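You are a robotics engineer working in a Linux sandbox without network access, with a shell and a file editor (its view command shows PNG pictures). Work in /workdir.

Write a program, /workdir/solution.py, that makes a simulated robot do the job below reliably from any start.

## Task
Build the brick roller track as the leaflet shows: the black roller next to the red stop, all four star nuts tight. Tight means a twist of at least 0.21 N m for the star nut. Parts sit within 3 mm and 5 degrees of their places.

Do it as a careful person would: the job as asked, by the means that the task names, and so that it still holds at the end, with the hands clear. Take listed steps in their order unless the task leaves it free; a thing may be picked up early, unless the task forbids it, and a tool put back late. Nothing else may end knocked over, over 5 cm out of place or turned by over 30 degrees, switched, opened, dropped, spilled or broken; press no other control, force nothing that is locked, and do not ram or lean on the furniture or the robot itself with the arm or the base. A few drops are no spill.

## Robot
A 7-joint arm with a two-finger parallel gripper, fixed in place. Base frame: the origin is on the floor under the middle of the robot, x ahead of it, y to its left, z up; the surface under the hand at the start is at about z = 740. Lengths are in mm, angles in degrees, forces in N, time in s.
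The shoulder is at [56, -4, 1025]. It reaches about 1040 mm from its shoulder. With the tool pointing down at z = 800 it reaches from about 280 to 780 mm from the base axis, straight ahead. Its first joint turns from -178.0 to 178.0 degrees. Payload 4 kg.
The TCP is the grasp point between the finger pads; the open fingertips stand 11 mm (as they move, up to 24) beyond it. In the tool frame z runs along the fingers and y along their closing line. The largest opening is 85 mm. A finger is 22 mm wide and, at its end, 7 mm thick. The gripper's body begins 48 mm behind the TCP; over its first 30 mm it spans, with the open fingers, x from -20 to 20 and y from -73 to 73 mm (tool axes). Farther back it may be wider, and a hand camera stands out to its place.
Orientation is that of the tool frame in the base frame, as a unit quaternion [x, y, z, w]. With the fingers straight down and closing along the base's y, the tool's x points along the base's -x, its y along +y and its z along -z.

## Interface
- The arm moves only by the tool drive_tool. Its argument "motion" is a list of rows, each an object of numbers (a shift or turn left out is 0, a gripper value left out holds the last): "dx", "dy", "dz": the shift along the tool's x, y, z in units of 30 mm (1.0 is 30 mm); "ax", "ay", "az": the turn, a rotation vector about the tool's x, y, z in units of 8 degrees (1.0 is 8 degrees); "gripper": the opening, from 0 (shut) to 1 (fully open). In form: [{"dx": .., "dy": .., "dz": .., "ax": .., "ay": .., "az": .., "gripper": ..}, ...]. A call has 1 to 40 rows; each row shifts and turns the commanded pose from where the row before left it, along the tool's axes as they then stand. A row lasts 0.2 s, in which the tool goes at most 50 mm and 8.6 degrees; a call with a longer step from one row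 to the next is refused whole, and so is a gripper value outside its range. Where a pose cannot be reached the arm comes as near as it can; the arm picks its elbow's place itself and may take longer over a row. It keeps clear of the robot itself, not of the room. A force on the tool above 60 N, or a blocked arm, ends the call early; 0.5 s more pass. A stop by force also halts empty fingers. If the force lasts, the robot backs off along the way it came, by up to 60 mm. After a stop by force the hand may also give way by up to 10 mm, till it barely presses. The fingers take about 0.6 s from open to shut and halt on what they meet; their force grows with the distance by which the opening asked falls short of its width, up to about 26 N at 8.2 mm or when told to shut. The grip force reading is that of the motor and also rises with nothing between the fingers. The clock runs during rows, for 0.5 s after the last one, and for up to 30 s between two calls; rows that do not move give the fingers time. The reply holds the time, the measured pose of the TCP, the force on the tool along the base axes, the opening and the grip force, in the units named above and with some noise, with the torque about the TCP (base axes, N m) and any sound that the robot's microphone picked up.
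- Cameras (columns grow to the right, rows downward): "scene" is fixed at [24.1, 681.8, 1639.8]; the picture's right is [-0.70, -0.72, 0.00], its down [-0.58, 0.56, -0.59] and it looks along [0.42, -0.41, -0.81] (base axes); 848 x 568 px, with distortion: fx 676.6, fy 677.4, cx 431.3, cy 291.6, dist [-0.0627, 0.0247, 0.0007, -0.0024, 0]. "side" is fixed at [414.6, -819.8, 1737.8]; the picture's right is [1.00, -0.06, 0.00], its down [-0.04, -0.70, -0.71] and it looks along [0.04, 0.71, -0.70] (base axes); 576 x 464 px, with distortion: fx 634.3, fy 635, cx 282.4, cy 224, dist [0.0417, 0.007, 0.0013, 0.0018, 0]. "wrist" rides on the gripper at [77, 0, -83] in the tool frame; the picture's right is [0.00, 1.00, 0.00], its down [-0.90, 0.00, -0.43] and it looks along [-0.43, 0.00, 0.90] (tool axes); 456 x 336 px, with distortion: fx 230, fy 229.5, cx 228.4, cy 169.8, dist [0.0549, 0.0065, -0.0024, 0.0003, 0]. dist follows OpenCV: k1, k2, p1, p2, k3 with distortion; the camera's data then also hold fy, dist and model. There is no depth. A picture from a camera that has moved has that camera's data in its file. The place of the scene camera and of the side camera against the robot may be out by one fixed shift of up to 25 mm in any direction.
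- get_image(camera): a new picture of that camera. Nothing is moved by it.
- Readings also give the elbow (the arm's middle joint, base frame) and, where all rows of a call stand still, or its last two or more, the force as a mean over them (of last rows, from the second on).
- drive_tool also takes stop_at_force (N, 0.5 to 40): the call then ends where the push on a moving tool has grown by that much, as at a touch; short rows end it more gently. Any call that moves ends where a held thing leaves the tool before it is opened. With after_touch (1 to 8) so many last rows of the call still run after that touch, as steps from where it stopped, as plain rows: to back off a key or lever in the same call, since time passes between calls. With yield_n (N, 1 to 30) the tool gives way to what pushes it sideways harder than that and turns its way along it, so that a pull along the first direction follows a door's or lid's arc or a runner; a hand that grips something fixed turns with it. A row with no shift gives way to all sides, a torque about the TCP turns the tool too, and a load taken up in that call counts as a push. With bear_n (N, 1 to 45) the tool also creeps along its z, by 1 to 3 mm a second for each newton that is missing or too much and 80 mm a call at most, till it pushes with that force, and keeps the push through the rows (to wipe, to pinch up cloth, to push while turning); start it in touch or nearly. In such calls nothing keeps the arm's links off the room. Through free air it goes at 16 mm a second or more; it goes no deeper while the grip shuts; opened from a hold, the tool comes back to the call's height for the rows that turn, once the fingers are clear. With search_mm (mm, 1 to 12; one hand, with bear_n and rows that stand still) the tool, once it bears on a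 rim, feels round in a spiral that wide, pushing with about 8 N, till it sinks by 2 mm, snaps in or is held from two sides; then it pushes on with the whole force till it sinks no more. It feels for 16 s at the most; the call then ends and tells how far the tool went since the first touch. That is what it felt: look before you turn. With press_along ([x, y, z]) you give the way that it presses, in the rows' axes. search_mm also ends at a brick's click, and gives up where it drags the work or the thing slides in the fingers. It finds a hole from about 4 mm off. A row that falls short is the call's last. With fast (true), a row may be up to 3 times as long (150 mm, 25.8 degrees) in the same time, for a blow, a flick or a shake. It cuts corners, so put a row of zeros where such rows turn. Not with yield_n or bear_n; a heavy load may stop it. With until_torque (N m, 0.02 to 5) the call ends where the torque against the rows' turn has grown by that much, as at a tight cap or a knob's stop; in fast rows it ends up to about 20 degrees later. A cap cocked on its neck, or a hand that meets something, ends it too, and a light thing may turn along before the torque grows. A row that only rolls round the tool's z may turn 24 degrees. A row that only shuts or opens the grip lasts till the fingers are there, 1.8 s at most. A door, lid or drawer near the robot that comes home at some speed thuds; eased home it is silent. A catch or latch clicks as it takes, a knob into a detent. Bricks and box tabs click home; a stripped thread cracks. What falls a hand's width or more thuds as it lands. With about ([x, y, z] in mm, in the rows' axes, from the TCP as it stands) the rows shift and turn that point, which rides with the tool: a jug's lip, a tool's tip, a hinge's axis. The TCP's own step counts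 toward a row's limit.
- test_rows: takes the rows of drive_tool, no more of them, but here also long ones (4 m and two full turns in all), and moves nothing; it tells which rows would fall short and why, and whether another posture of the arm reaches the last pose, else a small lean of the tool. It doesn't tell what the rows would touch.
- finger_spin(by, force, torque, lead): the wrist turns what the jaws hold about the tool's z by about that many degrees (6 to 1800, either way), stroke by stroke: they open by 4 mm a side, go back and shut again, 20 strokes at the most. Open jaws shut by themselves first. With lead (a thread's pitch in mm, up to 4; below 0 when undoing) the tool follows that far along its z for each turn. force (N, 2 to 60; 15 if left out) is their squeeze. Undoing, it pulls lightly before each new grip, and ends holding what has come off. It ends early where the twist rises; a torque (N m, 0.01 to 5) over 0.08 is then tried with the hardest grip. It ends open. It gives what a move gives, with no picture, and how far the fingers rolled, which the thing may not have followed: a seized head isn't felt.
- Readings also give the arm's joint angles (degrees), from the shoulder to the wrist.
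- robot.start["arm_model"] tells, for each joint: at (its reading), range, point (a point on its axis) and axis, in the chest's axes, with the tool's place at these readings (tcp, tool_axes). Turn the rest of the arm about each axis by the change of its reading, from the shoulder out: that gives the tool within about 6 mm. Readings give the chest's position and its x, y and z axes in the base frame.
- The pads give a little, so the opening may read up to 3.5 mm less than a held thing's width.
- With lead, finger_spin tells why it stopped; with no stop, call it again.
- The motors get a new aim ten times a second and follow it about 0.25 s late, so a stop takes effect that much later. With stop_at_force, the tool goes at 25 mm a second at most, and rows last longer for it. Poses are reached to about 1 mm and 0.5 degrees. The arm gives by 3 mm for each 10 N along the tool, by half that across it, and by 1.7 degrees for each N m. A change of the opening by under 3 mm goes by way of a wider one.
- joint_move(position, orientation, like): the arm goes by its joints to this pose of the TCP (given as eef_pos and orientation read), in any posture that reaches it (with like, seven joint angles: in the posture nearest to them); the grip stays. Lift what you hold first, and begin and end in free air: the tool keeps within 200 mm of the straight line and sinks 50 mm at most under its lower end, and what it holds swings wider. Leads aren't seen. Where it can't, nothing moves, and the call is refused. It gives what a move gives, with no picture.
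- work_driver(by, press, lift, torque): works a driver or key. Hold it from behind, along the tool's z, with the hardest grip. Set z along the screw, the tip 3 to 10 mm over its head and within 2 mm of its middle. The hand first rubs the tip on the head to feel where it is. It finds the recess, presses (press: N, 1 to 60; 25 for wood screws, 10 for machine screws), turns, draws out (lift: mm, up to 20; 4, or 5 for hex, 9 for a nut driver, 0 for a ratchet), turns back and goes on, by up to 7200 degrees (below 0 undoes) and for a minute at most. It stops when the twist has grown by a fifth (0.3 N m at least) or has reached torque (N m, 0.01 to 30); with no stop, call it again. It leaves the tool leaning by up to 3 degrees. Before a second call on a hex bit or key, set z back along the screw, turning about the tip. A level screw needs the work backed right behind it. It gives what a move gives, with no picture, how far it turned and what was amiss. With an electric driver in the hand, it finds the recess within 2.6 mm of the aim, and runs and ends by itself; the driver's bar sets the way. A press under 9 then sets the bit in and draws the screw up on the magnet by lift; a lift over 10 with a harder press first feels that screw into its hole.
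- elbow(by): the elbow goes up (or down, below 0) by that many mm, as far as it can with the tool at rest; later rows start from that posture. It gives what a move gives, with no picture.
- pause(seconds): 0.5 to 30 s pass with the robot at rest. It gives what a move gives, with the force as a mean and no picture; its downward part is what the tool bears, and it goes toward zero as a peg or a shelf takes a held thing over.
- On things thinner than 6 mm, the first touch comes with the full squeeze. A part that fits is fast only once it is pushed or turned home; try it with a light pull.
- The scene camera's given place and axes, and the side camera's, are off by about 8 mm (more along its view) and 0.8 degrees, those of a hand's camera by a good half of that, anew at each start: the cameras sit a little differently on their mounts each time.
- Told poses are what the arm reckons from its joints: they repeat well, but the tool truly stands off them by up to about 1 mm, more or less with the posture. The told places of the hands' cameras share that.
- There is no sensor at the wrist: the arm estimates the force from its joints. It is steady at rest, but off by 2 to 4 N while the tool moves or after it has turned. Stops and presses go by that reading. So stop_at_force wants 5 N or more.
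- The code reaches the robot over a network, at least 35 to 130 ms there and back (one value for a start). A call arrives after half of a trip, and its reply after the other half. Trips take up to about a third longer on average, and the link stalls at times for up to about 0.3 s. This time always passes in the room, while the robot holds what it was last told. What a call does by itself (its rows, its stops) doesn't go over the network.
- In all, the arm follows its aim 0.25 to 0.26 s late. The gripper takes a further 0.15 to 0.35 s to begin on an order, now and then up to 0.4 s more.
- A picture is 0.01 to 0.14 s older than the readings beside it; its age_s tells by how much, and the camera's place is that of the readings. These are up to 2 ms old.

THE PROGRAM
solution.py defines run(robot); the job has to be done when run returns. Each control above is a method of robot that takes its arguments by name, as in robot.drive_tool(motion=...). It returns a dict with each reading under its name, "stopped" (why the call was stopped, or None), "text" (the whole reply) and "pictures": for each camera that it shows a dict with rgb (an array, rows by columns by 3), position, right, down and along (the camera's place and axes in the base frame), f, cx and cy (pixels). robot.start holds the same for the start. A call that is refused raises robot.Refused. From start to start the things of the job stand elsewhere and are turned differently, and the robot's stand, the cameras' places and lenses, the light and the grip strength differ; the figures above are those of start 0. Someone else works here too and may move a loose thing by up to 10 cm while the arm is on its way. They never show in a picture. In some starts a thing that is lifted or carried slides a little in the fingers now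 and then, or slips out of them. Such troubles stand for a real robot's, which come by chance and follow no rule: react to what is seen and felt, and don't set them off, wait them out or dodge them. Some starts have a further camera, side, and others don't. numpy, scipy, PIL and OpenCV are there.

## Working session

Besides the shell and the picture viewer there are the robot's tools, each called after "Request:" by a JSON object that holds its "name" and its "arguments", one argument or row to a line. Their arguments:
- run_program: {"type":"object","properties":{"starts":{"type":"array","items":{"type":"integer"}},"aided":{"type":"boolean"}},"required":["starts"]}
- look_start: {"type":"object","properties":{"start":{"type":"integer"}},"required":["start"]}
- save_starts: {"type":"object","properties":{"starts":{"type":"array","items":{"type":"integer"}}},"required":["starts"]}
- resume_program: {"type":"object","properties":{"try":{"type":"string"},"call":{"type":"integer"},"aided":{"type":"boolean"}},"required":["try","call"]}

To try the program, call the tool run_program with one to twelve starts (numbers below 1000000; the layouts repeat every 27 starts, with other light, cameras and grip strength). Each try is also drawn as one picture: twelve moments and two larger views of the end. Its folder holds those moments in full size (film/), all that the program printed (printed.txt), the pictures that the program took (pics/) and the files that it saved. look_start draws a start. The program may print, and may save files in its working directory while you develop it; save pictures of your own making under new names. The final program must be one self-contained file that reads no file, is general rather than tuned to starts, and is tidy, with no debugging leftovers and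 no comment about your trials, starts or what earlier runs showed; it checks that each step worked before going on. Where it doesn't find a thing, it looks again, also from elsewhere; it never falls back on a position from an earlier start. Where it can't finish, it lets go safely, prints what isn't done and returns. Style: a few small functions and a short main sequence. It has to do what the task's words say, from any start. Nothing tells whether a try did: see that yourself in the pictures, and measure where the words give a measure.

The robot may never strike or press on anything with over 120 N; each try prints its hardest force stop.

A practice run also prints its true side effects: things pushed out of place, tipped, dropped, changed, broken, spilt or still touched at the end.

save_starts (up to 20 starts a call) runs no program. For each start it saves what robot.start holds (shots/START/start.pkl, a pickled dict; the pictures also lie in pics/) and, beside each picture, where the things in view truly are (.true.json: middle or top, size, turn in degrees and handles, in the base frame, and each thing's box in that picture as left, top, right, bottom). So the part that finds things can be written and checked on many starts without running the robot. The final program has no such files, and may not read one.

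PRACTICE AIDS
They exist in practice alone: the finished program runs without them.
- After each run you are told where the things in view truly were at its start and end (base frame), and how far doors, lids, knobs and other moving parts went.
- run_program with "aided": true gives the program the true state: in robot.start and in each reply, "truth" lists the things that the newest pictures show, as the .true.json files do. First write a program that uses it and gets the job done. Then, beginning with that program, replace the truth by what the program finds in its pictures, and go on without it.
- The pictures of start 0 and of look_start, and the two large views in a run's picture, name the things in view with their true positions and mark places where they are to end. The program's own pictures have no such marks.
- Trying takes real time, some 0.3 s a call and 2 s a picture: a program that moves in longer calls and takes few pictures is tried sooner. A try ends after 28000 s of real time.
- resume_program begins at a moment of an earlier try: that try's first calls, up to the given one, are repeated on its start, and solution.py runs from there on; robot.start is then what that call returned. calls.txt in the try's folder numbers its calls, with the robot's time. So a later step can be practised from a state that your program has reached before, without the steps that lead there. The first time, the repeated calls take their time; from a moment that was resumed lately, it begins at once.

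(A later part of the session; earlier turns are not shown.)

```bash
cd /workdir; sed -n 900,1340p solution.py
```

```text
def turned(rotation):
    pose = np.eye(4)
    pose[:3, :3] = rotation
    return pose


def grip_frames(thing, up):
    """Frames in the part with z toward "up" and y along a possible closing line, with its size in them."""
    kind = thing.kind
    if kind in (SPACER, NUT) and abs(up[2]) > 0.7:
        flip = frame(turn=(0 if up[2] > 0 else 180, 0, 0))
        return [(flip @ frame(turn=(0, 0, yaw)), kind.size) for yaw in range(0, 360, 15)]
    best = max(rotation[:, 2] @ up for rotation in QUARTER_TURNS)
    frames = [(turned(r), np.abs(r.T @ kind.size)) for r in QUARTER_TURNS if r[:, 2] @ up > best - 1e-6]
    return [(pose, size) for pose, size in frames if size[1] < OPEN - PLAY]


def grasps(thing, up, tilts, swings=(0,)):
    """Grasps from the side "up", with the pads low on the part."""
    found = []
    for (pose, (length, width, height)), tilt in product(grip_frames(thing, up), tilts):
        sin, cos = np.sin(np.radians(abs(tilt))), np.cos(np.radians(tilt))
        deepest = 15 if thing.kind is NUT else min(height - 2, 24)
        for shift, depth in product((0, 8, -8, 16, -16, 24) if length > 40 else (0, 4), (deepest, deepest - 4)):
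            centre = (-shift, 0, height / 2 - depth + 10 * cos + 11 * sin)
            hand = pose @ hand_at(centre, 0, tilt) @ frame((0, 0, 10 - fingertip(width)))
            x, _, z = apply(inv(hand) @ pose, (15 - length / 2, 0, height / 2))
            blind = x - 77 > 0.12 * (z + 83)  # the camera would not see the far hole
            cost = (abs(tilt - 10) / 2 + abs(shift) * (0.7 if length > 40 else 8) - 3 * depth
                    + blind * (5 if thing.kind is PLATE else 22))
            found += [Grasp(cost + 3 * abs(swing), hand, width, swing) for swing in swings if depth > 6]
    return sorted(found, key=lambda grasp: grasp.cost)


def rough_grasps(thing):
    """Grasps round a small part from any side, however it lies."""
    size, at = norm(thing.kind.size[1:]), thing.pose[:3, 3] + 6 * UP
    pads = frame((0, 0, 8 - fingertip(size)))
    return [Grasp(tilt, inv(thing.pose) @ hand_at(at, yaw, tilt) @ pads, size, rough=True)
            for tilt, yaw in product(range(10, 66, 10), range(0, 360, 20))]


def on_end(thing):
    return abs(thing.pose[2, 0]) > 0.7 and thing.kind.size[0] > 40


def hand_for(thing, grasp):
    """The hand's pose and opening for taking the thing where it lies."""
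    swung = frame(turn=(0, 0, grasp.swing)) @ thing.pose
    swung[:3, 3] = thing.pose[:3, 3]
    return swung @ grasp.hand, grasp.width + PLAY + abs(grasp.swing) + 24 * on_end(thing)


def hand_fits(hand, opening, solids, lift, room):
    """Whether the hand can come straight down to this pose from that height."""
    return (hand[2, 2] < -0.4 and in_reach(hand, 4) and in_reach(raised(hand, lift), 2)
            and all(hand_clearance(raised(hand, h), opening, solids) > room for h in (0, 12, lift / 2, lift)))


def headroom(kind, pose):
    """How far the hand has to rise from a part in this pose to be clear of it."""
    return max(LOOK, (kind.points @ pose[2, :3]).max() + 50)


def strain(hand):
    """The cost of a pose for the wrist."""
    return (roll_of(hand) / 45) ** 2 + 130 * max(0, hand[2, 2] + 0.7)


def plan(bench, thing, options, goals, lift):
    """The best of these grasps with which the thing can be taken and put at one of the goals, and that goal."""
    others, height = bench.obstacles(thing), headroom(thing.kind, thing.pose)
    options = sorted(options, key=lambda grasp: grasp.cost + strain(hand_for(thing, grasp)[0]) + bench.whim())
    for room, grasp in product((1.5, 0.2), options):
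        hand, opening = hand_for(thing, grasp)
        if hand_fits(hand, opening, others + thing.solids * (not grasp.swing), height, room) and (
                not grasp.swing or clearance(others[1:], apply(hand @ inv(grasp.hand), thing.kind.points)) > 3):
            for goal in sorted(goals, key=lambda goal: roll_of(goal @ grasp.hand) > 110):
                if hand_fits(goal @ grasp.hand, grasp.width + 8, others, lift, room):
                    return grasp, goal
    return None


def alike(kind, pose):
    """The poses in which a part of this kind sits just as in the given one."""
    spins = range(0, 360, 20 if kind in (SPACER, NUT) else 180)
    rolls = (0, 10, -10, 20, -20, 30, -30) if kind is ROLLER else (0,) if kind in (PLATE, NUT) else (0, 180)
    return [pose @ frame(turn=(0, 0, spin)) @ frame(turn=(roll, 0, 0)) for roll in rolls for spin in spins]


def tops(thing):
    """The directions in the thing that may point up in the track, and do not point down now if there is a choice."""
    return [UP] if thing.kind in (PLATE, NUT) else [top for top in (UP, -UP) if top @ thing.pose[2, :3] > -0.3]


def upright_grasps(thing, tilts=range(0, 66, 5), swings=(0,)):
    """The grasps with which the thing can be set down the right way up."""
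    found = [grasp for top in tops(thing) for grasp in grasps(thing, top, tilts, swings)]
    return sorted(found, key=lambda grasp: grasp.cost)


def on_the_table(bench, points, margin=25):
    return (np.abs(points - bench.top.pose[:3, 3]) < bench.top.half - margin)[:, :2].all()


def place_cost(bench, thing, pose, room):
    """Roomy places within easy reach are the best, if they are not near another part that has to be got out."""
    crowding = sum(max(0, 500 - apart(pose, t.pose)) for t in bench.loose if t.astray and t is not thing)
    return (abs(norm(pose[:2, 3] - SHOULDER[:2]) - 520) + crowding) / 10 - room + bench.whim()


def free_places(bench, thing, ups):
    """Poses for the thing on the bare table, with one of these of its directions up; the best first."""
    others, found = bench.obstacles(thing)[1:], []
    for up, radius, angle, yaw in product(ups, range(360, 721, 40), range(-66, 76, 7), range(10, 360, 20)):
        pose = lying(thing.kind, up, SHOULDER[:2] + polar(radius, angle), angle + yaw)
        placed = apply(pose, thing.kind.points[::5])
        if on_the_table(bench, placed) and (room := clearance(others, placed)) > 12:
            found.append((place_cost(bench, thing, pose, room), pose))
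    return [pose for _, pose in sorted(found, key=lambda entry: entry[0])]


def is_handy(bench, thing, pose, options):
    """Whether one of these grasps would fit if the thing lay there."""
    solids = bench.obstacles(thing) + moved(pose, thing.kind.solids)
    return any(hand_fits(pose @ grasp.hand, grasp.width + PLAY, solids, headroom(thing.kind, pose), 1.5)
               for grasp in options)


def handy_places(bench, thing, ups, options):
    places = (pose for pose in free_places(bench, thing, ups) if is_handy(bench, thing, pose, options[:12]))
    return list(islice(places, 150))


def nearest_axis(direction):
    return max(np.vstack([np.eye(3), -np.eye(3)]), key=lambda axis: axis @ direction)


def moves_toward_upright(bench, thing):
    """Sets of grasps, places and the height to clear there that would make the thing easier to take, the best first.

    A plate or stop that has fallen over is stood on its end. A spacer or nut is turned toward upright
    as far as the hand can, and tips over when it is let go. Failing that, a part is laid where there is room.
    """
    kind, up, top = thing.kind, thing.pose[2, :3], tops(thing)[0]
    face, options = nearest_axis(up), grasps(thing, up, range(-15, 66, 5))
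    if up @ top > (0.7 if kind in (KEEPER, RAIL) else 0.3) or on_end(thing):
        swings = range(-40, 41, 8) if kind.size[0] > 90 and up @ top > 0.9 else (0,)
        places = handy_places(bench, thing, tops(thing), upright_grasps(thing, [10]))
        yield upright_grasps(thing, swings=swings), places, 30
    elif kind.size[0] > 40:
        if kind in (PLATE, STOP):
            stands = handy_places(bench, thing, [ALONG, -ALONG], upright_grasps(thing, [45]))
            yield grasps(thing, up, range(35, 56, 5)), stands, kind.size[0] / 2 + 50
        yield options, handy_places(bench, thing, [face], grasps(thing, face, [45])), 30
    else:
        side, lean = nearest_axis(up * (1, 1, 0)), np.degrees(np.arccos(max(up @ top, -1)))
        for turn, drop in ((100, 0), (85, 0), (70, 0), (70, 10), (55, 15)):
            if turn < lean + 10:
                places = free_places(bench, thing, [polar(1, lean - turn) @ (top, side)])[:90]
                yield options, [raised(place, drop) for place in places], 30
    if kind.size[0] < 40:
        yield rough_grasps(thing), [raised(place, 4) for place in free_places(bench, thing, [up])[:90]], 30


def way_to_tip(bench, thing):
    """For a bar that lies on its narrow side on the table: a grasp, and a pose for it aside and higher up."""
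    if thing.kind in (KEEPER, RAIL) and abs(thing.pose[2, 1]) > 0.9 and thing.pose[2, 3] < TABLE + 16:
        ends = [raised(thing.pose @ frame(24 * side * UP), 7) for side in (1, -1)]
        ends = [end for end in ends if clearance(bench.obstacles(thing)[1:], apply(end, thing.kind.points)) > 20]
        return plan(bench, thing, grasps(thing, thing.pose[2, :3], range(0, 46, 5)), ends, 30)
    return None


def better_place(bench, thing):
    """A grasp and a place on the table from where the thing is easier to take, or None."""
    return next(filter(None, (plan(bench, thing, *move) for move in moves_toward_upright(bench, thing))), None)


def ways_out(bench, thing):
    """The level shifts by which the thing can be drawn without meeting anything, the best first."""
    others, points, found = bench.obstacles(thing)[1:], apply(thing.pose, thing.kind.points), []
    least = min(clearance(others, points), 3) - 1
    sections = np.array_split(points[np.argsort(thing.kind.points[:, 0])], 8)
    yaw = np.degrees(np.arctan2(*thing.pose[1::-1, 0]))
    for length, angle in product((15,) if can_roll(thing) else (25, 50, 80, 120), range(0, 360, 18)):
        way = np.r_[polar(length, yaw + angle), 0]
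        rooms = [clearance(others, points + share * way) for share in np.linspace(0.1, 1, 10)]
        if min(rooms) > least and on_the_table(bench, points + way):
            room = (rooms[-1] + np.mean([clearance(others, section + way) for section in sections])) / 2
            found.append((place_cost(bench, thing, frame(way) @ thing.pose, room), way))
    return [way for _, way in sorted(found, key=lambda entry: entry[0]) if not on_end(thing)]


def way_to_drag(bench, thing, ways):
    """A pose of the shut hand on top of the thing, and its way for the first of these shifts that it can make."""
    others, half = bench.obstacles(thing), thing.kind.size[0] / 2
    for way in ways:
        way = way * (2 if can_roll(thing) else 1)
        for tilt, along, yaw in product(range(0, 61, 15), (0, 0.4, -0.4, 0.9, -0.9), range(0, 360, 30)):
            spot = apply(thing.pose, ALONG * along * half)
            top = next(h for h in range(60, -1, -1) if clearance(thing.solids, (spot + h * UP)[None]) < 1)
            hand = hand_at(spot + (top + 11 * np.sin(np.radians(tilt))) * UP, yaw, tilt) @ frame((0, 0, -fingertip(0)))
            if roll_of(hand) < 110 and all(hand_fits(frame(k * way) @ hand, 0, others, 40, 2) for k in (0, 0.5, 1)):
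                return hand, way
    return None

# ------------------------------------------------------------------ looking round

LOOK = 85  # height of the close look over a grasp
SURVEY = [(420, 10, angle) for angle in (-25, 3, 31, 59)] + [(600, 38, angle) for angle in (62, 44, 20, -2, -24)]


def survey(arm, solids, attempt):
    """Pictures of the whole table from above all that stands on it; each attempt takes them from elsewhere."""
    views, aside = [], (0, 11, -11)[attempt % 3]
    unwind(arm, solids)
    for radius, tilt, angle in SURVEY:
        pose = hand_at((*(SHOULDER[:2] + polar(radius, angle + aside)), 1080), angle + aside - 180, tilt)
        arm.follow(path(arm.aim, pose, long_way=True), OPEN, rest=2)
        views.append(arm.look())
    return views


def look_from(arm, bench, poses):
    """Pictures from the first five of the poses that the hand can get to."""
    views = []
    for pose in poses:
        if len(views) < 5 and in_reach(pose, 2) and hand_clearance(pose, OPEN, bench.obstacles()) > 8:
            travel(arm, bench, pose, OPEN)
            views.append(arm.look())
    return views


def round_the_bed(arm, bench):
    """Pictures of the bed from several sides."""
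    stands = (((30, -40, 200), 0, 30), ((60, -70, 170), 0, 40), ((0, -110, 220), -90, 25),
              ((0, -80, 210), -90, 5), ((-30, -50, 200), -180, 30))
    return look_from(arm, bench, [bench.bed.pose @ hand_at(*stand) for stand in stands])


def round_a_plate(arm, bench):
    """Close pictures of the nearer side plate, with the hand turned to four sides."""
    spots = [apply(thing.pose, (x, 0, 55)) for thing in bench.loose if thing.kind is PLATE for x in (-78, 0, 78)]
    at = min(spots, key=lambda point: abs(norm(point - SHOULDER) - 580), default=apply(bench.bed.pose, (0, 0, 130)))
    return look_from(arm, bench, [hand_at(at, bearing(at) - yaw) for yaw in (45, 135, 225, 315)])


def round_a_thing(arm, bench, thing):
    """Close pictures of the thing from several sides."""
    at = thing.pose[:3, 3] + UP * (35 + thing.kind.size[0] / 3)
    stands = ((110, 5), (135, 45), (180, 55), (180, 25), (225, 45), (250, 5), (200, 38), (160, 38), (180, 44))
    return look_from(arm, bench, [hand_at(at, bearing(at) - yaw, tilt) @ frame((0, 0, -50)) for yaw, tilt in stands])


def nearest(views, thing, count=4):
    """The views that show the thing best."""
    points = corners(thing.solids[0])[None]
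    return sorted(views, key=lambda v: -sample(v.clear, v.pixels(points)).mean() / apart(v.pose, thing.pose))[:count]


def open_table(bench):
    """Which cells of the map are on the table and not behind the leaflet."""
    points = np.dstack([GRID, np.full(GRID.shape[:2], TABLE)])
    leaflet = bench.room[0]
    behind = Solid(leaflet.pose @ frame((200, 0, 0)), leaflet.half + (200, 0, 100), 0)
    return (distance(bench.top, points - 20 * UP) < 0) & (distance(behind, points) > 0)


def is_new(bench, thing):
    return clearance(bench.parts() + bench.room, thing.pose[None, :3, 3]) > 3


def rests(bench, thing, leeway):
    """Whether a new thing could lie there: on something, and neither in the table nor in another part."""
    points, body, parts = apply(thing.pose, thing.kind.points), skin(thing.solids[:1], 8), bench.parts()
    return (on_the_table(bench, thing.pose[None, :3, 3], 12) and points[:, 2].min() > TABLE - leeway
            and clearance([bench.top, *bench.rack, *parts], points) < leeway
            and clearance(parts + bench.room, body) > -leeway and is_new(bench, thing))


def missing(bench):
    return [kind for kind in KINDS for _ in range(kind.count - sum(t.kind is kind for t in bench.loose + bench.seated))]


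def mean_shade(views, colour, points, others=()):
    """The mean of a colour's map over those of the points that are in sight."""
    shades = []
    for view in views:
        pixels = view.pixels(points[None])
        seen = (sample(view.clear, pixels)[0] > 0.9) & in_sight(view.pose[:3, 3], points, others)
        shades.extend(sample(view.colour(colour), pixels)[0][seen])
    return sum(shades) / max(1, len(shades))


def mark_black(views, bench):
    """Once all rollers are found and none is known to be the black one, it is the darkest."""
    if ROLLER not in missing(bench) and not any(thing.black for thing in bench.loose + bench.seated):
        rollers = [thing for thing in bench.loose if thing.kind is ROLLER]
        back = list(product(range(-40, 41, 10), (-6, 0, 6), [14]))
        min(rollers, key=lambda roller: mean_shade(views, "light", apply(roller.pose, back))).black = True


def take_stock(views, bench):
    """Finds the parts that stand upright on the table or in the rack."""
    for kind in KINDS:
        for score, thing in candidates(views, kind, open_table(bench), lift=3 * (kind is ROLLER)):
            if score < 0.4 or kind not in missing(bench):
                break
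            if is_new(bench, thing) and (fit_nut if kind is NUT else fit)(nearest(views, thing), thing) > 0.5:
                bench.loose.append(thing)
    mark_black(views, bench)


def guesses(views, bench, kind):
    """Where a lost part of this kind may be: where its shade shows on the table or higher up, or on its seats."""
    ups = kind.ups[:2] if kind in (PLATE, STOP) else [UP]
    shades = {KEEPER: ["white"], ROLLER: ["white", "black"], NUT: ["black"]}.get(kind, [kind.colour])
    lifts = (20, 45, 80) if kind.size[0] > 40 else (8, 48, 58, 92)
    for (colour, lift), up in product([("other" if kind is NUT else kind.colour, 0), *product(shades, lifts)], ups):
        known = solids_of(bench.track) if lift == 0 else ()
        things = (thing for _, thing in candidates(views, kind, open_table(bench), up, lift, colour, known)
                  if is_new(bench, thing) and (kind.size[0] > 40 or rests(bench, thing, 7)))
        yield from islice(things, kind.count + 2)
    yield from (Thing(kind, bench.bed.pose @ seat) for seat in SEATS[kind])


def likeness(views, bench, thing):
    """Fits a lost part and tells how sure that is; the track's nooks and the leaflet's print look like small parts."""
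    thing.astray = True
    agreement = fit_lie(views, thing, bench.parts() + bench.rack * (thing.kind is not ROLLER))
    if thing.kind is KEEPER:  # the edges of other parts are just as straight
        spine = apply(thing.pose, np.linspace(*KEEPER.ends, 28))
        agreement *= min(1, 0.15 + mean_shade(views, KEEPER.colour, spine, bench.parts()))
    in_a_nook = thing.kind.size[0] < 40 and clearance(solids_of(bench.track) + bench.room, thing.pose[None, :3, 3]) < 22
    return agreement - in_a_nook * max(0.05, 0.2 - 0.02 * bench.setbacks)


def sightings(views, bench, kind):
    """What may be a lost part of this kind, in any lie; the likeliest first."""
    found, tried = [], []
    for thing in guesses(views, bench, kind):
        agreement = is_new(bench, thing) and likeness(nearest(views, thing), bench, thing)
        if agreement > 0.4 and rests(bench, thing, 6):
            found.append((agreement, thing))
    for _, thing in sorted(found, key=lambda entry: -entry[0]):
        if is_new(bench, thing) and all(apart(thing.pose, pose) > 20 for pose in tried):
            tried.append(thing.pose)
            yield thing


def examine(arm, bench, thing, views=()):
    """Finds from close by how a loose thing lies, and forgets it if it is not there."""
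    views = round_a_thing(arm, bench, thing) + nearest(views, thing, 2)
    bench.loose.remove(thing)
    if views and likeness(views, bench, thing) > 0.53 and rests(bench, thing, 4.5):
        bench.loose.append(thing)


def find_parts(arm, bench, views):
    """Keeps the loose parts that still lie where they first did, and searches for the others."""
    for thing in list(bench.loose):
        seen = replace(thing)
        agreement = fit(nearest(views, seen), seen, others=bench.parts(thing))
        if thing.astray or agreement < 0.45 or apart(seen.pose, thing.pose) > 4:
            bench.loose.remove(thing)
    for kind in dict.fromkeys(missing(bench)):
        for thing in islice(sightings(views, bench, kind), 3 + missing(bench).count(kind)):
            bench.loose.append(thing)
            examine(arm, bench, thing, views)
            if kind not in missing(bench):
                break
    mark_black(views, bench)


def find_bed(views):
    """The bed as the survey shows it, with its pins to the right."""
    for _, bed in candidates(views, BED):
        if bed.pose[1, 0] > 0:
            bed.pose = bed.pose @ frame(turn=(0, 0, 180))
        fit(views, bed, reaches=(8, 6, 4))
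        return bed
    raise Trouble("the track bed was not found")


def move_track(bench, pose):
    shift(bench.track, pose @ inv(bench.bed.pose))


def fit_track(views, bench, reaches):
    """How well the views agree with the bed and the coloured parts on it, and the bed's pose in them."""
    coloured = [thing for thing in bench.seated if thing.kind in (PLATE, STOP, RAIL)]
    others = solids_of(thing for thing in bench.seated + bench.loose if thing not in coloured)
    bed, *riders = map(replace, [bench.bed, *coloured])
    return fit(views, bed, LEVEL, reaches, others, riders=riders), bed.pose


def locate_bed(arm, bench, views=()):
    """Measures the bed from several sides, and takes along what sits on it."""
    views = [*views, *round_the_bed(arm, bench)]
    agreement, pose = fit_track(views, bench, (8, 6, 4, 3, 2, 2, 2))
    if agreement < 0.4:
        raise Trouble("the track bed is not where it was seen")
    move_track(bench, pose)
    return views


def look_again(arm, bench):
    """Surveys the table anew, for the bed and for the parts that are no longer where they were."""
    views = survey(arm, bench.obstacles(), bench.setbacks - 1)
    if fit_track(views, bench, (8, 6, 4, 2))[0] < 0.4:
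        move_track(bench, find_bed(views).pose)
    find_parts(arm, bench, locate_bed(arm, bench, views))


def explore(arm, attempt):
    """Finds the bed, the room and the parts, and corrects the camera's seat on them."""
    views = survey(arm, (), attempt)
    arm.camera.learn_wood(views)
    bed = find_bed(views)
    bench = Bench(bed, *find_room(views, bed))
    views += round_the_bed(arm, bench)
    calibrate(views, [bed])
    bench.top, bench.room = find_room(views, bed)
    take_stock(views, bench)
    if missing(bench):
        views += survey(arm, bench.obstacles(), attempt + 1)
        take_stock(views, bench)
    rollers = [thing.pose[:2, 3] for thing in bench.loose if thing.kind is ROLLER]
    if not rollers:
        raise Trouble("the rollers were not found")
    x, y = np.median(rollers, 0)
    bench.rack = [box((x, y, TABLE), (128, 260, 6)),
                  *(box((x + side, y, TABLE + 10), (8, 260, 20)) for side in (60, -60))]
    views += round_a_plate(arm, bench)
    calibrate(views, [bed] + [thing for thing in bench.loose if thing.kind is not ROLLER])
    return bench


# ------------------------------------------------------------------ taking and placing
```

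```bash
cd /workdir; sed -n 1340,1749p solution.py
```

```text
def look_closely(arm, bench, thing, reaches, leeway):
    """Corrects where the thing lies from one picture; trouble if it is not about there, lengthwise too."""
    view, seen, others = arm.look(), replace(thing), bench.parts(thing)
    length = thing.pose[:3, 0] if thing.kind.size[0] > 40 and not on_end(thing) else ALONG
    slope = frame(thing.pose[:3, 3], unit(np.cross(length, UP)) * np.degrees(np.arcsin(length[2])))
    agreement = fit([view], seen, reaches=reaches, others=others, pivot=slope)
    edges = edges_found(view, seen, edges_in_sight(view, seen, others), 2)
    at_the_ends = np.abs(apply(inv(seen.pose), edges[:, :3])[:, 0]) > thing.kind.size[0] / 2 - 25
    crosswise = edges[at_the_ends & (np.abs(unit(edges[:, 3:6]) @ seen.pose[:3, 0]) > 0.5), 6]
    jump = norm(apply(seen.pose, thing.kind.ends) - apply(thing.pose, thing.kind.ends), axis=1).max()
    overshot = len(crosswise) > 5 and np.mean(np.abs(crosswise) < 1.2) < 0.15 and not on_end(thing)
    if agreement < (0.3 if thing.astray else 0.45) or jump > leeway or overshot:
        raise Trouble(f"the {thing.kind.name} is not where it was seen")
    thing.pose = seen.pose


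def reach_for(arm, bench, thing, grasp):
    """Brings the open fingers round the thing."""
    hand, opening = hand_for(thing, grasp)
    travel(arm, bench, raised(hand, LOOK), opening, [hand])
    look_closely(arm, bench, thing, (10, 6, 4, 3, 2), 12)
    arm.correct(raised(hand_for(thing, grasp)[0], 30))
    look_closely(arm, bench, thing, (6, 4, 3, 2), 3.5)
    if not arm.correct(hand_for(thing, grasp)[0], 15, stop_at_force=12):
        raise Trouble(f"the fingers met something over the {thing.kind.name}")
    look_closely(arm, bench, thing, (4, 3, 2), 3.5)


def pick(arm, bench, thing, grasp):
    """Takes the thing into the hand."""
    reach_for(arm, bench, thing, grasp)
    arm.grip(0)
    if arm.width < 10 if grasp.rough else abs(arm.width - grasp.width + 1) > 3:
        raise Trouble(f"the {thing.kind.name} is not between the fingers")
    arm.load, arm.hold = thing, inv(grasp.hand)
    if not grasp.swing:
        arm.hold[[0, 2], 3] = (inv(arm.pose) @ thing.pose)[[0, 2], 3]
    arm.rise(40, 15, rest=2)
    see_hold(arm)


def see_hold(arm):
    """Looks whether the load has slid or swung between the pads, and returns the picture."""
    view, kind, pads = arm.look(), arm.load.kind, frame((0, 0, fingertip(arm.width) - 10))
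    if kind is not ROLLER:
        kept, seen = Thing(kind, arm.pose @ arm.hold), Thing(kind, arm.pose @ arm.hold)
        as_kept = fit([view], kept, (0.3, 0.5, 0.5, 0, 0.3, 0.3), (4, 2, 2), pivot=arm.pose @ pads)
        as_slid = fit([view], seen, (1, 0.5, 3, 0, 2, 0.3), (10, 6, 4, 2, 2), pivot=arm.pose @ pads)
        if as_slid > max(0.4, as_kept + 0.15):
            change = twist(inv(arm.pose @ pads) @ seen.pose @ inv(arm.hold) @ pads) * (1, 0, 1, 0, 1, 0)
            arm.hold = pads @ frame(change[:3], change[3:]) @ inv(pads) @ arm.hold
    arm.load.pose = arm.pose @ arm.hold
    return view


def load_offsets(arm, goal):
    """How far the two ends of the load are from where they would be at the goal."""
    return apply(arm.pose @ arm.hold, arm.load.kind.ends) - apply(goal, arm.load.kind.ends)


def entry_height(kind, seat):
    """How far over its seat a part is just clear of the studs, pins or slots that take it."""
    if kind is STOP:
        return 20
    if kind is ROLLER:
        return 14
    return STUD_TOP - seat[2, 3] + kind.size[2] / 2


def check_track(view, bench):
    """Trouble if the picture shows neither the bed nor a plate where it is thought to be."""
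    offsets = [edges_found(view, part, edges_in_sight(view, part, bench.parts(part)), 6)[:, 6]
               for part in bench.track if part.kind in (BED, PLATE)]
    if max((np.isfinite(found).mean() for found in offsets if len(found) > 30), default=1) < 0.2:
        raise Trouble("the track bed is not where it was seen")


def line_up(arm, goal):
    """Brings the load to the goal."""
    see_hold(arm)
    for _ in range(5):
        if norm(load_offsets(arm, goal) * (1, 1, 0.4), axis=1).max() < 0.7:
            break
        arm.correct(goal @ inv(arm.hold))


def enter(arm, bench, seat):
    """Lowers the load a little way onto its studs or pins or into its slots, till both ends have gone in.

    Where it stands on them instead, it is lifted and tried a little to the side.
    Returns by how much the touch showed it to hang lower in the fingers than was seen.
    """
    entry, goal, slid = entry_height(arm.load.kind, seat), bench.bed.pose @ seat, 0
    for x, y in ((0, 0), (1.8, 0), (-1.8, 0), (0, 1.8), (0, -1.8), *polar(2.8, np.arange(45, 360, 90)), (0, 0)):
        line_up(arm, raised(goal @ frame((x, y, 0)), entry + slid + 5))
        above = arm.aim
        arm.rise(-5 - min(8, entry + 1), 4, rest=2, stop_at_force=12)
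        check_track(see_hold(arm), bench)
        early = load_offsets(arm, goal)[:, 2] - entry
        if early.max() - slid < -min(4, entry / 2):
            return slid
        arm.go(raised(above, max(0, early.min() - slid)), 4, rest=2)
        slid = np.clip(early.min(), slid, 12)
    raise Trouble(f"the {arm.load.kind.name} does not go onto its seat")


def press_home(arm, bench, seat):
    """Lowers the load till it rests, and checks that this is on its seat; if not, it is left on its studs."""
    goal, kind = bench.bed.pose @ seat, arm.load.kind
    for _ in range(3):
        arm.rise(-load_offsets(arm, goal)[:, 2].mean() - 3, 15, rest=2, stop_at_force=15)
        if norm(load_offsets(arm, goal).mean(0)) < 5:
            return
        arm.go(arm.pose, rest=2)
        see_hold(arm)
    let_go(arm, entry_height(kind, seat) + 20)
    raise Trouble(f"the {kind.name} does not go down")


def centre_roller(arm, bench):
    """Feels with the seated roller for both side plates, and sets it down midway between them."""
    seated, across, touches = arm.pose, bench.bed.pose[:3, 1], []
    arm.go(raised(seated, 2), rest=2)
    for side in (1, -1):
        arm.go(frame(side * 12 * across) @ arm.aim, 0.6, rest=2, stop_at_force=6)
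        touches.append((arm.pose - seated)[:3, 3] @ across)
    middle = np.mean(touches) if 3 < np.ptp(touches) < 10 else 0
    arm.correct(frame(middle * across + 2 * UP) @ seated)
    arm.rise(-2, rest=2)


def draw_bed_forward(arm, bench):
    """Slides the bed by the plate in the hand away from the leaflet, as far as the rack and the parts allow."""
    around = bench.rack + solids_of(thing for thing in bench.loose if thing is not arm.load)
    points = skin(bench.bed.solids[:1], 5)
    way = next((d for d in range(30) if clearance(around, points - (d + 1, 0, 0)) < 4), 30)
    start = arm.pose[:3, 3]
    for _ in range(3):
        left = way - (start - arm.pose[:3, 3])[0]
        if left > 1.5 and norm(arm.reading["wrist_force"]) < 30:
            arm.go(frame((-left, 0, 0)) @ arm.aim, 4, rest=2)
    shift(bench.track, frame((arm.pose[:3, 3] - start) * (1, 1, 0)))


def let_go(arm, lift):
    """Opens the fingers a little and lifts the hand as far as it goes."""
    arm.go(arm.pose)
    arm.grip(arm.width + 8)
    arm.load = None
    with suppress(Trouble):
        arm.rise(lift, rest=2)


def set_down(arm, bench, place):
    """Puts the load on the table."""
    thing = arm.load
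    travel(arm, bench, raised(place, 25) @ inv(arm.hold), onward=[place @ inv(arm.hold)])
    see_hold(arm)
    arm.correct(raised(place, 10) @ inv(arm.hold), 15)
    arm.rise(-12, 4, rest=2, stop_at_force=10)
    thing.pose = frame(load_offsets(arm, place).mean(0) * (1, 1, 0)) @ place
    let_go(arm, headroom(thing.kind, place))


def shift_to(arm, bench, thing, grasp, place):
    """Moves the thing to another place on the table, and looks at it again if it may have tipped there."""
    pick(arm, bench, thing, grasp)
    set_down(arm, bench, place)
    if grasp.rough or np.abs(place[2, :3]).max() < 0.999:
        examine(arm, bench, thing)


def tip_over(arm, bench, thing, grasp, end):
    """Tips a bar onto its broad side, with one pad that pushes its upper edge aside and up."""
    way = (end - thing.pose)[:3, 3]
    reach_for(arm, bench, thing, grasp)
    arm.rise(thing.pose[2, 3] + 2 - apply(arm.pose, (0, 0, fingertip(arm.width)))[2])
    arm.go(frame(way) @ arm.aim, 3, rest=2, stop_at_force=12)
    arm.rise(40, 15, rest=2)
    shift([thing], frame(way * (0.5, 0.5, 0)))
    examine(arm, bench, thing)


def drag(arm, bench, thing, hand, way):
    """Sets the shut fingertips on the thing and draws it along the table."""
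    travel(arm, bench, raised(hand, 25), 0, [hand, frame(way) @ hand])
    arm.rise(-32, 4, rest=2, stop_at_force=8)
    pressed = raised(arm.pose, -4)
    arm.aim = arm.pose
    arm.follow([pressed, *path(pressed, frame(way) @ pressed, 5)], rest=3, stop_at_force=35)
    shift([thing], frame((arm.pose - pressed)[:3, 3] * (1, 1, 0) / (2 if can_roll(thing) else 1)))
    arm.go(arm.pose, rest=2)
    arm.rise(40, 10, rest=2)
    examine(arm, bench, thing)


def rearrange(arm, bench, thing):
    """Moves the thing to where it is easier to take, or else clears a neighbour out of the way."""
    if found := way_to_tip(bench, thing):
        return tip_over(arm, bench, thing, *found)
    if found := better_place(bench, thing):
        return shift_to(arm, bench, thing, *found)
    ways = ways_out(bench, thing)
    if found := way_to_drag(bench, thing, (way for way in ways if is_handy(
            bench, thing, frame(way) @ thing.pose, grasps(thing, thing.pose[2, :3], (10, 45))[::5]))):
        return drag(arm, bench, thing, *found)
    points = apply(thing.pose, thing.kind.points)
    gaps = {other: distance(other.solids[0], points).min() for other in bench.loose
            if other is not thing and other.kind is not ROLLER and other not in bench.cleared}
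    for other in sorted(gaps, key=gaps.get):
        if found := gaps[other] < 120 and better_place(bench, other):
            bench.cleared.append(other)
            return shift_to(arm, bench, other, *found)
    if found := way_to_drag(bench, thing, ways):
        return drag(arm, bench, thing, *found)
    raise Trouble(f"the {thing.kind.name} cannot be taken where it lies")


def fetch(arm, bench, kind, black, seat):
    """Takes up a part so that it can go onto the seat, and returns the seat as it will sit on it."""
    bench.cleared = []
    for _ in range(10):
        things = sorted((t for t in bench.loose if t.kind is kind and t.black == black),
                        key=lambda t: apart(t.pose, bench.bed.pose @ seat))
        if not things:
            raise Trouble(f"no {kind.name} was found")
        things = [thing for thing in things if thing.astray] or things
        for thing in things:
            found = plan(bench, thing, upright_grasps(thing), alike(kind, bench.bed.pose @ seat),
                         entry_height(kind, seat) + 12)
            if found:
                pick(arm, bench, thing, found[0])
                return inv(bench.bed.pose) @ found[1]
        rearrange(arm, bench, things[0])
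    raise Trouble(f"the {kind.name} cannot be brought to its seat")


def count_seated(bench, thing, seat):
    thing.pose = bench.bed.pose @ seat
    bench.loose.remove(thing)
    bench.seated.append(thing)


def mount(arm, bench, kind, seat, black=False):
    """Puts a part of this kind onto the seat, unless one has dropped onto it."""
    for thing in bench.loose:
        if thing.kind is kind and thing.black == black and apart(thing.pose, bench.bed.pose @ seat) < 3.5:
            return count_seated(bench, thing, seat)
    seat = fetch(arm, bench, kind, black, seat)
    lift, hand = entry_height(kind, seat) + 12, bench.bed.pose @ seat @ inv(arm.hold)
    travel(arm, bench, raised(hand, lift), onward=[hand])
    press_home(arm, bench, raised(seat, enter(arm, bench, seat)))
    if kind is ROLLER:
        centre_roller(arm, bench)
    if not bench.seated:
        draw_bed_forward(arm, bench)
    count_seated(bench, arm.load, seat)
    let_go(arm, max(lift, 60))

# ------------------------------------------------------------------ the star nuts

PITCH = 1.25
STROKE = 90
THREAD = 7  # how far over its seat a nut rests on the thread's start
TIGHT = 0.25  # N m, a little over the twist that is asked for
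SLIPS = 10  # each stroke on which the fingers slip draws a nut a little tighter


def stroke_poses(bench, nut, at):
    """The hand's poses from the start to the end of a stroke round a nut that stands there."""
    others = bench.obstacles(nut)
    for tilt, aside in product(range(10, 51, 5), (0, 15, -15)):
        hand = grasps(nut, UP, [tilt])[0].hand
        first = bearing(at) + aside + STROKE / 2 - np.degrees(np.arctan2(hand[1, 0], hand[0, 0]))
        poses = [frame(at, (0, 0, first - angle)) @ hand for angle in np.linspace(0, STROKE, 13)]
        if all(hand_fits(pose, NUT.size[1] + PLAY, others, 40, 2) for pose in poses[::3]):
            return poses
    raise Trouble("the hand cannot turn a nut on its stud")


def stroke(arm, poses, halts=0, **options):
    """Turns the nut through the poses with the hardest grip, halting in so many of the last, and swings back open.

    Returns the opening of the fingers at the halts and at the end; none if a stop cut the stroke short.
    """
    arm.aim = arm.pose
    arm.follow([poses[0], 0])
    legs = [poses[1:len(poses) - halts]] + [[pose] for pose in poses[len(poses) - halts:]]
    openings = [arm.width for leg in legs if arm.follow(leg, **options)]
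    if abs(arm.width - NUT.size[1]) > 4:
        raise Trouble("the star nut is not between the fingers")
    reached = np.argmin([norm(twist(inv(pose) @ arm.aim)[3:]) for pose in poses])
    arm.follow([NUT.size[1] + PLAY, *poses[reached::-1]])
    return openings


def run_down(arm, poses, height):
    """Turns the nut down its thread from this height over its seat."""
    sinking = np.linspace(0, PITCH * STROKE / 360, len(poses))
    for top in np.arange(height, 0, -sinking[-1]):
        stroke(arm, [raised(pose, max(0, top - sunk)) for pose, sunk in zip(poses, sinking)])


def draw_tight(arm, poses):
    """Turns on till the fingers slip, which makes their opening rise and fall, and then measures the twist."""
    slips = 0
    for _ in range(SLIPS + 25):
        slips += np.ptp(stroke(arm, poses, halts=3)) > 0.45
        if slips >= SLIPS and not stroke(arm, poses, until_torque=TIGHT):
            return
    raise Trouble("the star nut does not come tight")


def see_nut(arm, bench, nut, poses):
    """Measures the nut from above the end and the start of a stroke."""
    views = []
    for turn in (poses[::-1], poses):
        travel(arm, bench, raised(turn[0], 40), NUT.size[1] + PLAY, turn)
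        views.append(arm.look())
    if fit_nut(views, nut, (3, 3, 4, 0, 0, 10)) < 0.3:
        raise Trouble("the star nut is not on its stud")


def tighten(arm, bench, seat):
    """Tightens the nut over this seat, and checks that it is down on the rail."""
    seat = bench.bed.pose @ seat
    nut = min((part for part in bench.seated if part.kind is NUT), key=lambda part: apart(part.pose, seat))
    see_nut(arm, bench, nut, stroke_poses(bench, nut, seat[:3, 3]))
    height = np.clip(nut.pose[2, 3] - seat[2, 3], 0, THREAD)
    nut.pose[2, 3] = seat[2, 3]
    poses = stroke_poses(bench, nut, nut.pose[:3, 3])
    if not arm.correct(raised(poses[0], height), 15, stop_at_force=12):
        raise Trouble("the fingers met something over the star nut")
    run_down(arm, poses, height)
    draw_tight(arm, poses)
    see_nut(arm, bench, nut, poses)
    if nut.pose[2, 3] - seat[2, 3] > 3:
        raise Trouble("the star nut sticks before it is down")

# ------------------------------------------------------------------ the job

TRIES = 10


def steps():
    """The leaflet's steps, each as its name, its function and what that takes."""
    for kind, seats in SEATS.items():
        for number, seat in enumerate(seats, 1):
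            name = f"{kind.name} {number}"
            yield name, mount, kind, seat, kind is ROLLER and number == 1
            if kind is NUT:
                yield f"tightening {name}", tighten, raised(seat, -THREAD)
            if kind is NUT or kind is PLATE and number == 1:
                yield f"measuring the bed after {name}", locate_bed


def free_hand(arm, bench):
    """Puts down what the hand holds and lifts the hand off the work."""
    if arm.load and arm.width > 5:
        thing, others = arm.load, bench.obstacles(arm.load)
        arm.rise(30, 10, rest=2, stop_at_force=20)
        up = nearest_axis((arm.pose @ arm.hold)[2, :3])
        for drop, place in product((0, 8, 25), free_places(bench, thing, [up])):
            if hand_fits(raised(place, drop) @ inv(arm.hold), arm.width + 8, others, 30, 1):
                return set_down(arm, bench, raised(place, drop))
    elif arm.load:
        bench.loose.remove(arm.load)
    let_go(arm, max([60] + [headroom(t.kind, t.pose) for t in bench.loose if apart(t.pose, arm.pose) < 99]))


def persist(arm, bench, step, *arguments):
    """Does the step; after trouble it frees the hand, looks at everything anew and tries again."""
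    for bench.setbacks in range(TRIES):
        try:
            if bench.setbacks:
                free_hand(arm, bench)
            if bench.setbacks or missing(bench) and not bench.seated:
                look_again(arm, bench)
            return step(arm, bench, *arguments)
        except Trouble as trouble:
            print("Trouble:", trouble)
    with suppress(Trouble):
        free_hand(arm, bench)
    raise Trouble("too many tries")


def first_look(arm):
    """Finds the work, looking from elsewhere if it has to."""
    for attempt in range(3):
        try:
            return explore(arm, attempt)
        except Trouble as trouble:
            print("Trouble:", trouble)
    raise Trouble("the work was not found")


def run(robot):
    arm, todo = Arm(robot), list(steps())
    try:
        bench = first_look(arm)
        while todo:
            persist(arm, bench, *todo[0][1:])
            todo.pop(0)
    except Trouble as trouble:
        print(f"Stopped ({trouble}). Not done:", ", ".join(step[0] for step in todo))
    else:
        with suppress(Trouble):
            unwind(arm, bench.obstacles())
        print("The track is built.")
```

```bash
cd /workdir; cat runs/052_start72/printed.txt; ls runs/052_start72 runs/052_start72/pics | head -30; ls runs/052_start72/pics | wc -l; head -c 1500 runs/052_start72/calls.txt; echo; cat dev/harness.py | head -80; cat dev/t41.py; nproc
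```

```text
Trouble: stopped in row 8: the held thing left the tool; the commanded pose is now the measured one
Trouble: no roller was found
Trouble: no roller was found
Trouble: no roller was found
The track is built.
runs/052_start72:
calls.txt
film
film.png
pics
printed.txt
solution.py

runs/052_start72/pics:
000_scene.json
000_scene.png
000_side.json
000_side.png
000_wrist.json
000_wrist.png
010_wrist.json
010_wrist.png
012_wrist.json
012_wrist.png
015_wrist.json
015_wrist.png
017_wrist.json
017_wrist.png
019_wrist.json
019_wrist.png
022_wrist.json
022_wrist.png
024_wrist.json
024_wrist.png
026_wrist.json
594
1 1.3 s drive_tool
2 3.7 s joint_move
3 6.1 s joint_move
4 8.4 s joint_move
5 10.8 s joint_move
6 13.2 s joint_move
7 14.9 s drive_tool
8 15.0 s get_image
9 16.9 s drive_tool
10 16.9 s get_image
11 18.9 s drive_tool
12 18.9 s get_image
13 20.9 s drive_tool
14 20.9 s get_image
15 22.9 s drive_tool
16 22.9 s get_image
17 24.9 s drive_tool
18 24.9 s get_image
19 27.1 s drive_tool
20 27.1 s get_image
21 29.2 s drive_tool
22 29.3 s get_image
23 31.4 s drive_tool
24 31.5 s get_image
25 34.6 s test_rows
26 38.7 s drive_tool
27 38.7 s get_image
28 38.8 s test_rows
29 40.1 s drive_tool
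30 40.2 s get_image
31 40.2 s test_rows
32 44.0 s drive_tool
33 44.1 s get_image
34 44.1 s test_rows
35 45.7 s drive_tool
36 45.7 s get_image
37 45.8 s test_rows
38 49.7 s drive_tool
39 49.8 s get_image
40 64.8 s test_rows
41 72.8 s drive_tool
42 72.8 s get_image
43 72.9 s test_rows
44 77.0 s drive_tool
45 77.1 s get_image
46 77.2 s test_rows
47 81.3 s drive_tool
48 81.3 s get_image
49 81.4 s test_rows
50 85.6 s drive_tool
51 85.6 s get_image
52 89.3 s test_rows
53 94.4 s drive_tool
54 94.5 s get_image
55 95.8 s drive_tool
56 95.9 s get_image
57 98.0 s drive_tool
58 98.1 s get_image
59 99.3 s drive_tool
60 100.8 s drive_tool
61 100.8 s get_image
62 101.0 s test_rows
63 104.9 s drive_tool
64 104.9 s get_image
65 106.1 s drive_tool
66 107.9 s drive_tool
67 107.9 s get_image
68 112.5 s drive_tool
69 114.3 s drive_tool
70 115.8 s drive_tool
71 117.0 s drive_tool
72 117.8 s drive_tool
73 119.0 s drive_tool
7
import sys,pickle,traceback,time,functools
import numpy as np, cv2
import prog
from prog import *
np.set_printoptions(precision=2,suppress=True,linewidth=250)
LOG=open('log.txt','w'); REC=[]; S={}
def log(*a): print(*a,file=LOG,flush=True)
def things(r):
    t=r.get('truth'); return (t['things'] if isinstance(t,dict) else t) if t else []
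def yaw(p): return np.degrees(np.arctan2(p[1,0],p[0,0]))
class Spy:
    def __init__(s,robot): s.r=robot; s.start=robot.start; s.Refused=robot.Refused; s.n=0; s.last=robot.start; s.npic=0
    def __getattr__(s,name):
        f=getattr(s.r,name)
        def g(**kw):
            s.n+=1
            try: r=f(**kw)
            except s.Refused as e: log('  #%d %s REFUSED %s'%(s.n,name,e)); raise
            if name=='get_image':
                s.npic+=1; S['truth']=things(r)
                REC.append(dict(n=s.n,pic=r['pictures'][kw['camera']],width=s.last['width'],hand=tool_pose(s.last),truth=S['truth'],step=S.get('step')))
            elif name=='test_rows':
                if 'would fall short' in r: log('  #%d test'%s.n,r['would fall short'][-150:][:110])
            elif 'eef_pos' in r:
                s.last=r
                log('  #%d %s t%.0f %s F%s T%s w%.1f j%s %s %s'%(s.n,len(kw.get('motion',[])) or name,r['time'],r['eef_pos'],r['wrist_force'],r['ft_torque'],r['width'],np.round(r['joint angles']).astype(int).tolist(),{k:v for k,v in kw.items() if k not in('motion','position','orientation','like')} or '',(r['stopped'] or '')[:160]))
            return r
        return g
def wrap(name,before=None,after=None):
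    if not hasattr(prog,name): return
    f=getattr(prog,name)
    @functools.wraps(f)
    def g(*a,**k):
        t=time.process_time(); ctx=before(*a,**k) if before else None
        try: r=f(*a,**k)
        except Trouble as e:
            log('TROUBLE in',name,e); raise
        if after: after(r,ctx,time.process_time()-t,*a,**k)
        return r
    setattr(prog,name,g)
def fit_after(r,p0,dt,views,thing,*a,**k):
    if len(views)>1 and thing.kind is not BED or S.get('mute'): return
    ax=k.get('pivot',frame(p0[:3,3]))
    d=twist(inv(ax)@thing.pose@inv(p0)@ax)
    names={'side plate':'slotted side plate','roller':'steel roller'}
    tr=[t for t in S.get('truth',[]) if t['name'] in(names.get(thing.kind.name,thing.kind.name),'brake roller' if thing.kind is ROLLER else '')]
    e=min([thing.pose[:3,3]-t['centre']+(0,0,47*(thing.kind is BED)) for t in tr],key=norm,default=np.zeros(0))
    log('    fit',thing.kind.name.split()[-1],'hand' if 'pivot' in k else '','q%.2f'%r,'d',d.round(1),'at',thing.pose[:3,3].round(1),'%.1f'%yaw(thing.pose),'err',e.round(1))
    if REC: REC[-1].setdefault('fits',[]).append((thing.kind.name,thing.pose.copy(),p0,r))
wrap('fit',lambda views,thing,*a,**k:thing.pose.copy(),fit_after)
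def plan_after(r,c,dt,bench,thing,*a,**k):
    if r:
        h=thing.pose@r[0].hand; g=r[1]@r[0].hand
        log('  plan %.1fs'%dt,thing.kind.name,thing.pose[:3,3],'cost %.0f tilt %.0f/%.0f swing %d head %.0f/%.0f'%(r[0].cost,np.degrees(np.arcsin(h[2,0])),np.degrees(np.arcsin(g[2,0])),r[0].swing,heading(h),heading(g)),'hold',inv(r[0].hand)[:3,3])
    else: log('  plan %.1fs NONE'%dt,thing.kind.name,thing.pose[:3,3])
wrap('plan',None,plan_after)
def mount_before(arm,bench,step,*a,**k):
    S['k']=S.get('k',-1)+1; name=list(prog.steps())[S['k']][0]
    S['step']=name; S['bench']=bench; S['arm']=arm
    S.setdefault('states',{})[S['spy'].n]=pickle.dumps((arm.camera,bench.bed.pose,bench.top,bench.room+bench.rack,[(t.kind.name,t.pose,t.black) for t in bench.loose],[(t.kind.name,t.pose,t.black) for t in bench.seated]))
    S.setdefault('ks',{})[S['spy'].n]=S['k']
    log('STEP',S['spy'].n,name)
wrap('persist',mount_before)
def stock_after(r,c,dt,views,bench,*a,**k):
    log('STOCK %.1fs'%dt,[(t.kind.name[-4:],*t.pose[:3,3].round().astype(int).tolist(),round(yaw(t.pose)))+(('B',) if t.black else ()) for t in bench.loose])
wrap('take_stock',None,stock_after)
wrap('find_parts',None,lambda r,c,dt,arm,bench,views:stock_after(r,c,dt,views,bench))
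def err(thing):
    tr=[t for r in REC[-6:] for t in r['truth'] if t['name'].endswith(thing.kind.name)]
    return min([thing.pose[:3,3]-t['centre'] for t in tr],key=norm,default=np.zeros(0)).round(1)
def lie_before(views,thing,others): S['mute']=1; return thing.pose.copy()
def lie_after(r,p0,dt,views,thing,others):
    S['mute']=0; thing.q=r
    if S.get('hush'): return
    log('    lie %.1fs'%dt,thing.kind.name,len(views),'q%.2f'%r,'from',p0[:3,3].round(),'at',thing.pose[:3,3].round(1),'up',thing.pose[2,:3].round(2),'yaw %.0f'%yaw(thing.pose),'err',err(thing))
    if REC and len(views)!=4: REC[-1].setdefault('fits',[]).append((thing.kind.name,thing.pose.copy(),p0,r))
wrap('fit_lie',lie_before,lie_after)
def off_after(r,c,dt,arm,bench,seat,*a): log('    off',load_offsets(arm,bench.bed.pose@seat).round(1).tolist(),'defl',(arm.pose[:3,3]-arm.aim[:3,3]).round(1))
for n in('enter','press_home'): wrap(n,None,off_after)
def cal_after(r,m0,dt,views,th): log('CAL %.1fs'%dt,len(views),len(th),twist(inv(m0)@views[0].camera.mount).round(2),th[0].pose[:2,3].round(1))
"""contact sheet of the wrist pictures of an unaided run: RUN first last [step]"""
import cv2,glob,numpy as np,re,sys,json
def pics(run):
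    d=f'/workdir/runs/{run}'
    return sorted(glob.glob(d+'/pics/*wrist*.png'),key=lambda p:int(re.search(r'/(\d+)_',p.split('pics')[1])[1]))
def sheet(P,cols=6,f=0.6):
    T=[]
    for p in P:
        im=cv2.imread(p); im=np.clip(255*(im/255.)**0.7,0,255).astype(np.uint8); im=cv2.resize(im,None,fx=f,fy=f,interpolation=cv2.INTER_AREA); cv2.putText(im,p.split('/')[-1][:3],(4,18),0,.6,(255,255,255),2); T.append(im)
    T+=[T[0]*0]*(-len(T)%cols)
    cv2.imwrite('a.png',np.vstack([np.hstack(T[i:i+cols]) for i in range(0,len(T),cols)]))
if __name__=='__main__':
    P=pics(sys.argv[1])
    if len(sys.argv)==2:
        print(len(P))
        for i,p in enumerate(P):
            j=json.load(open(p[:-3]+'json')); z=j['position'][2]
            if z>1120: print(i,end=' ')
    else: sheet([P[int(i)] for i in sys.argv[2:]])
2
```

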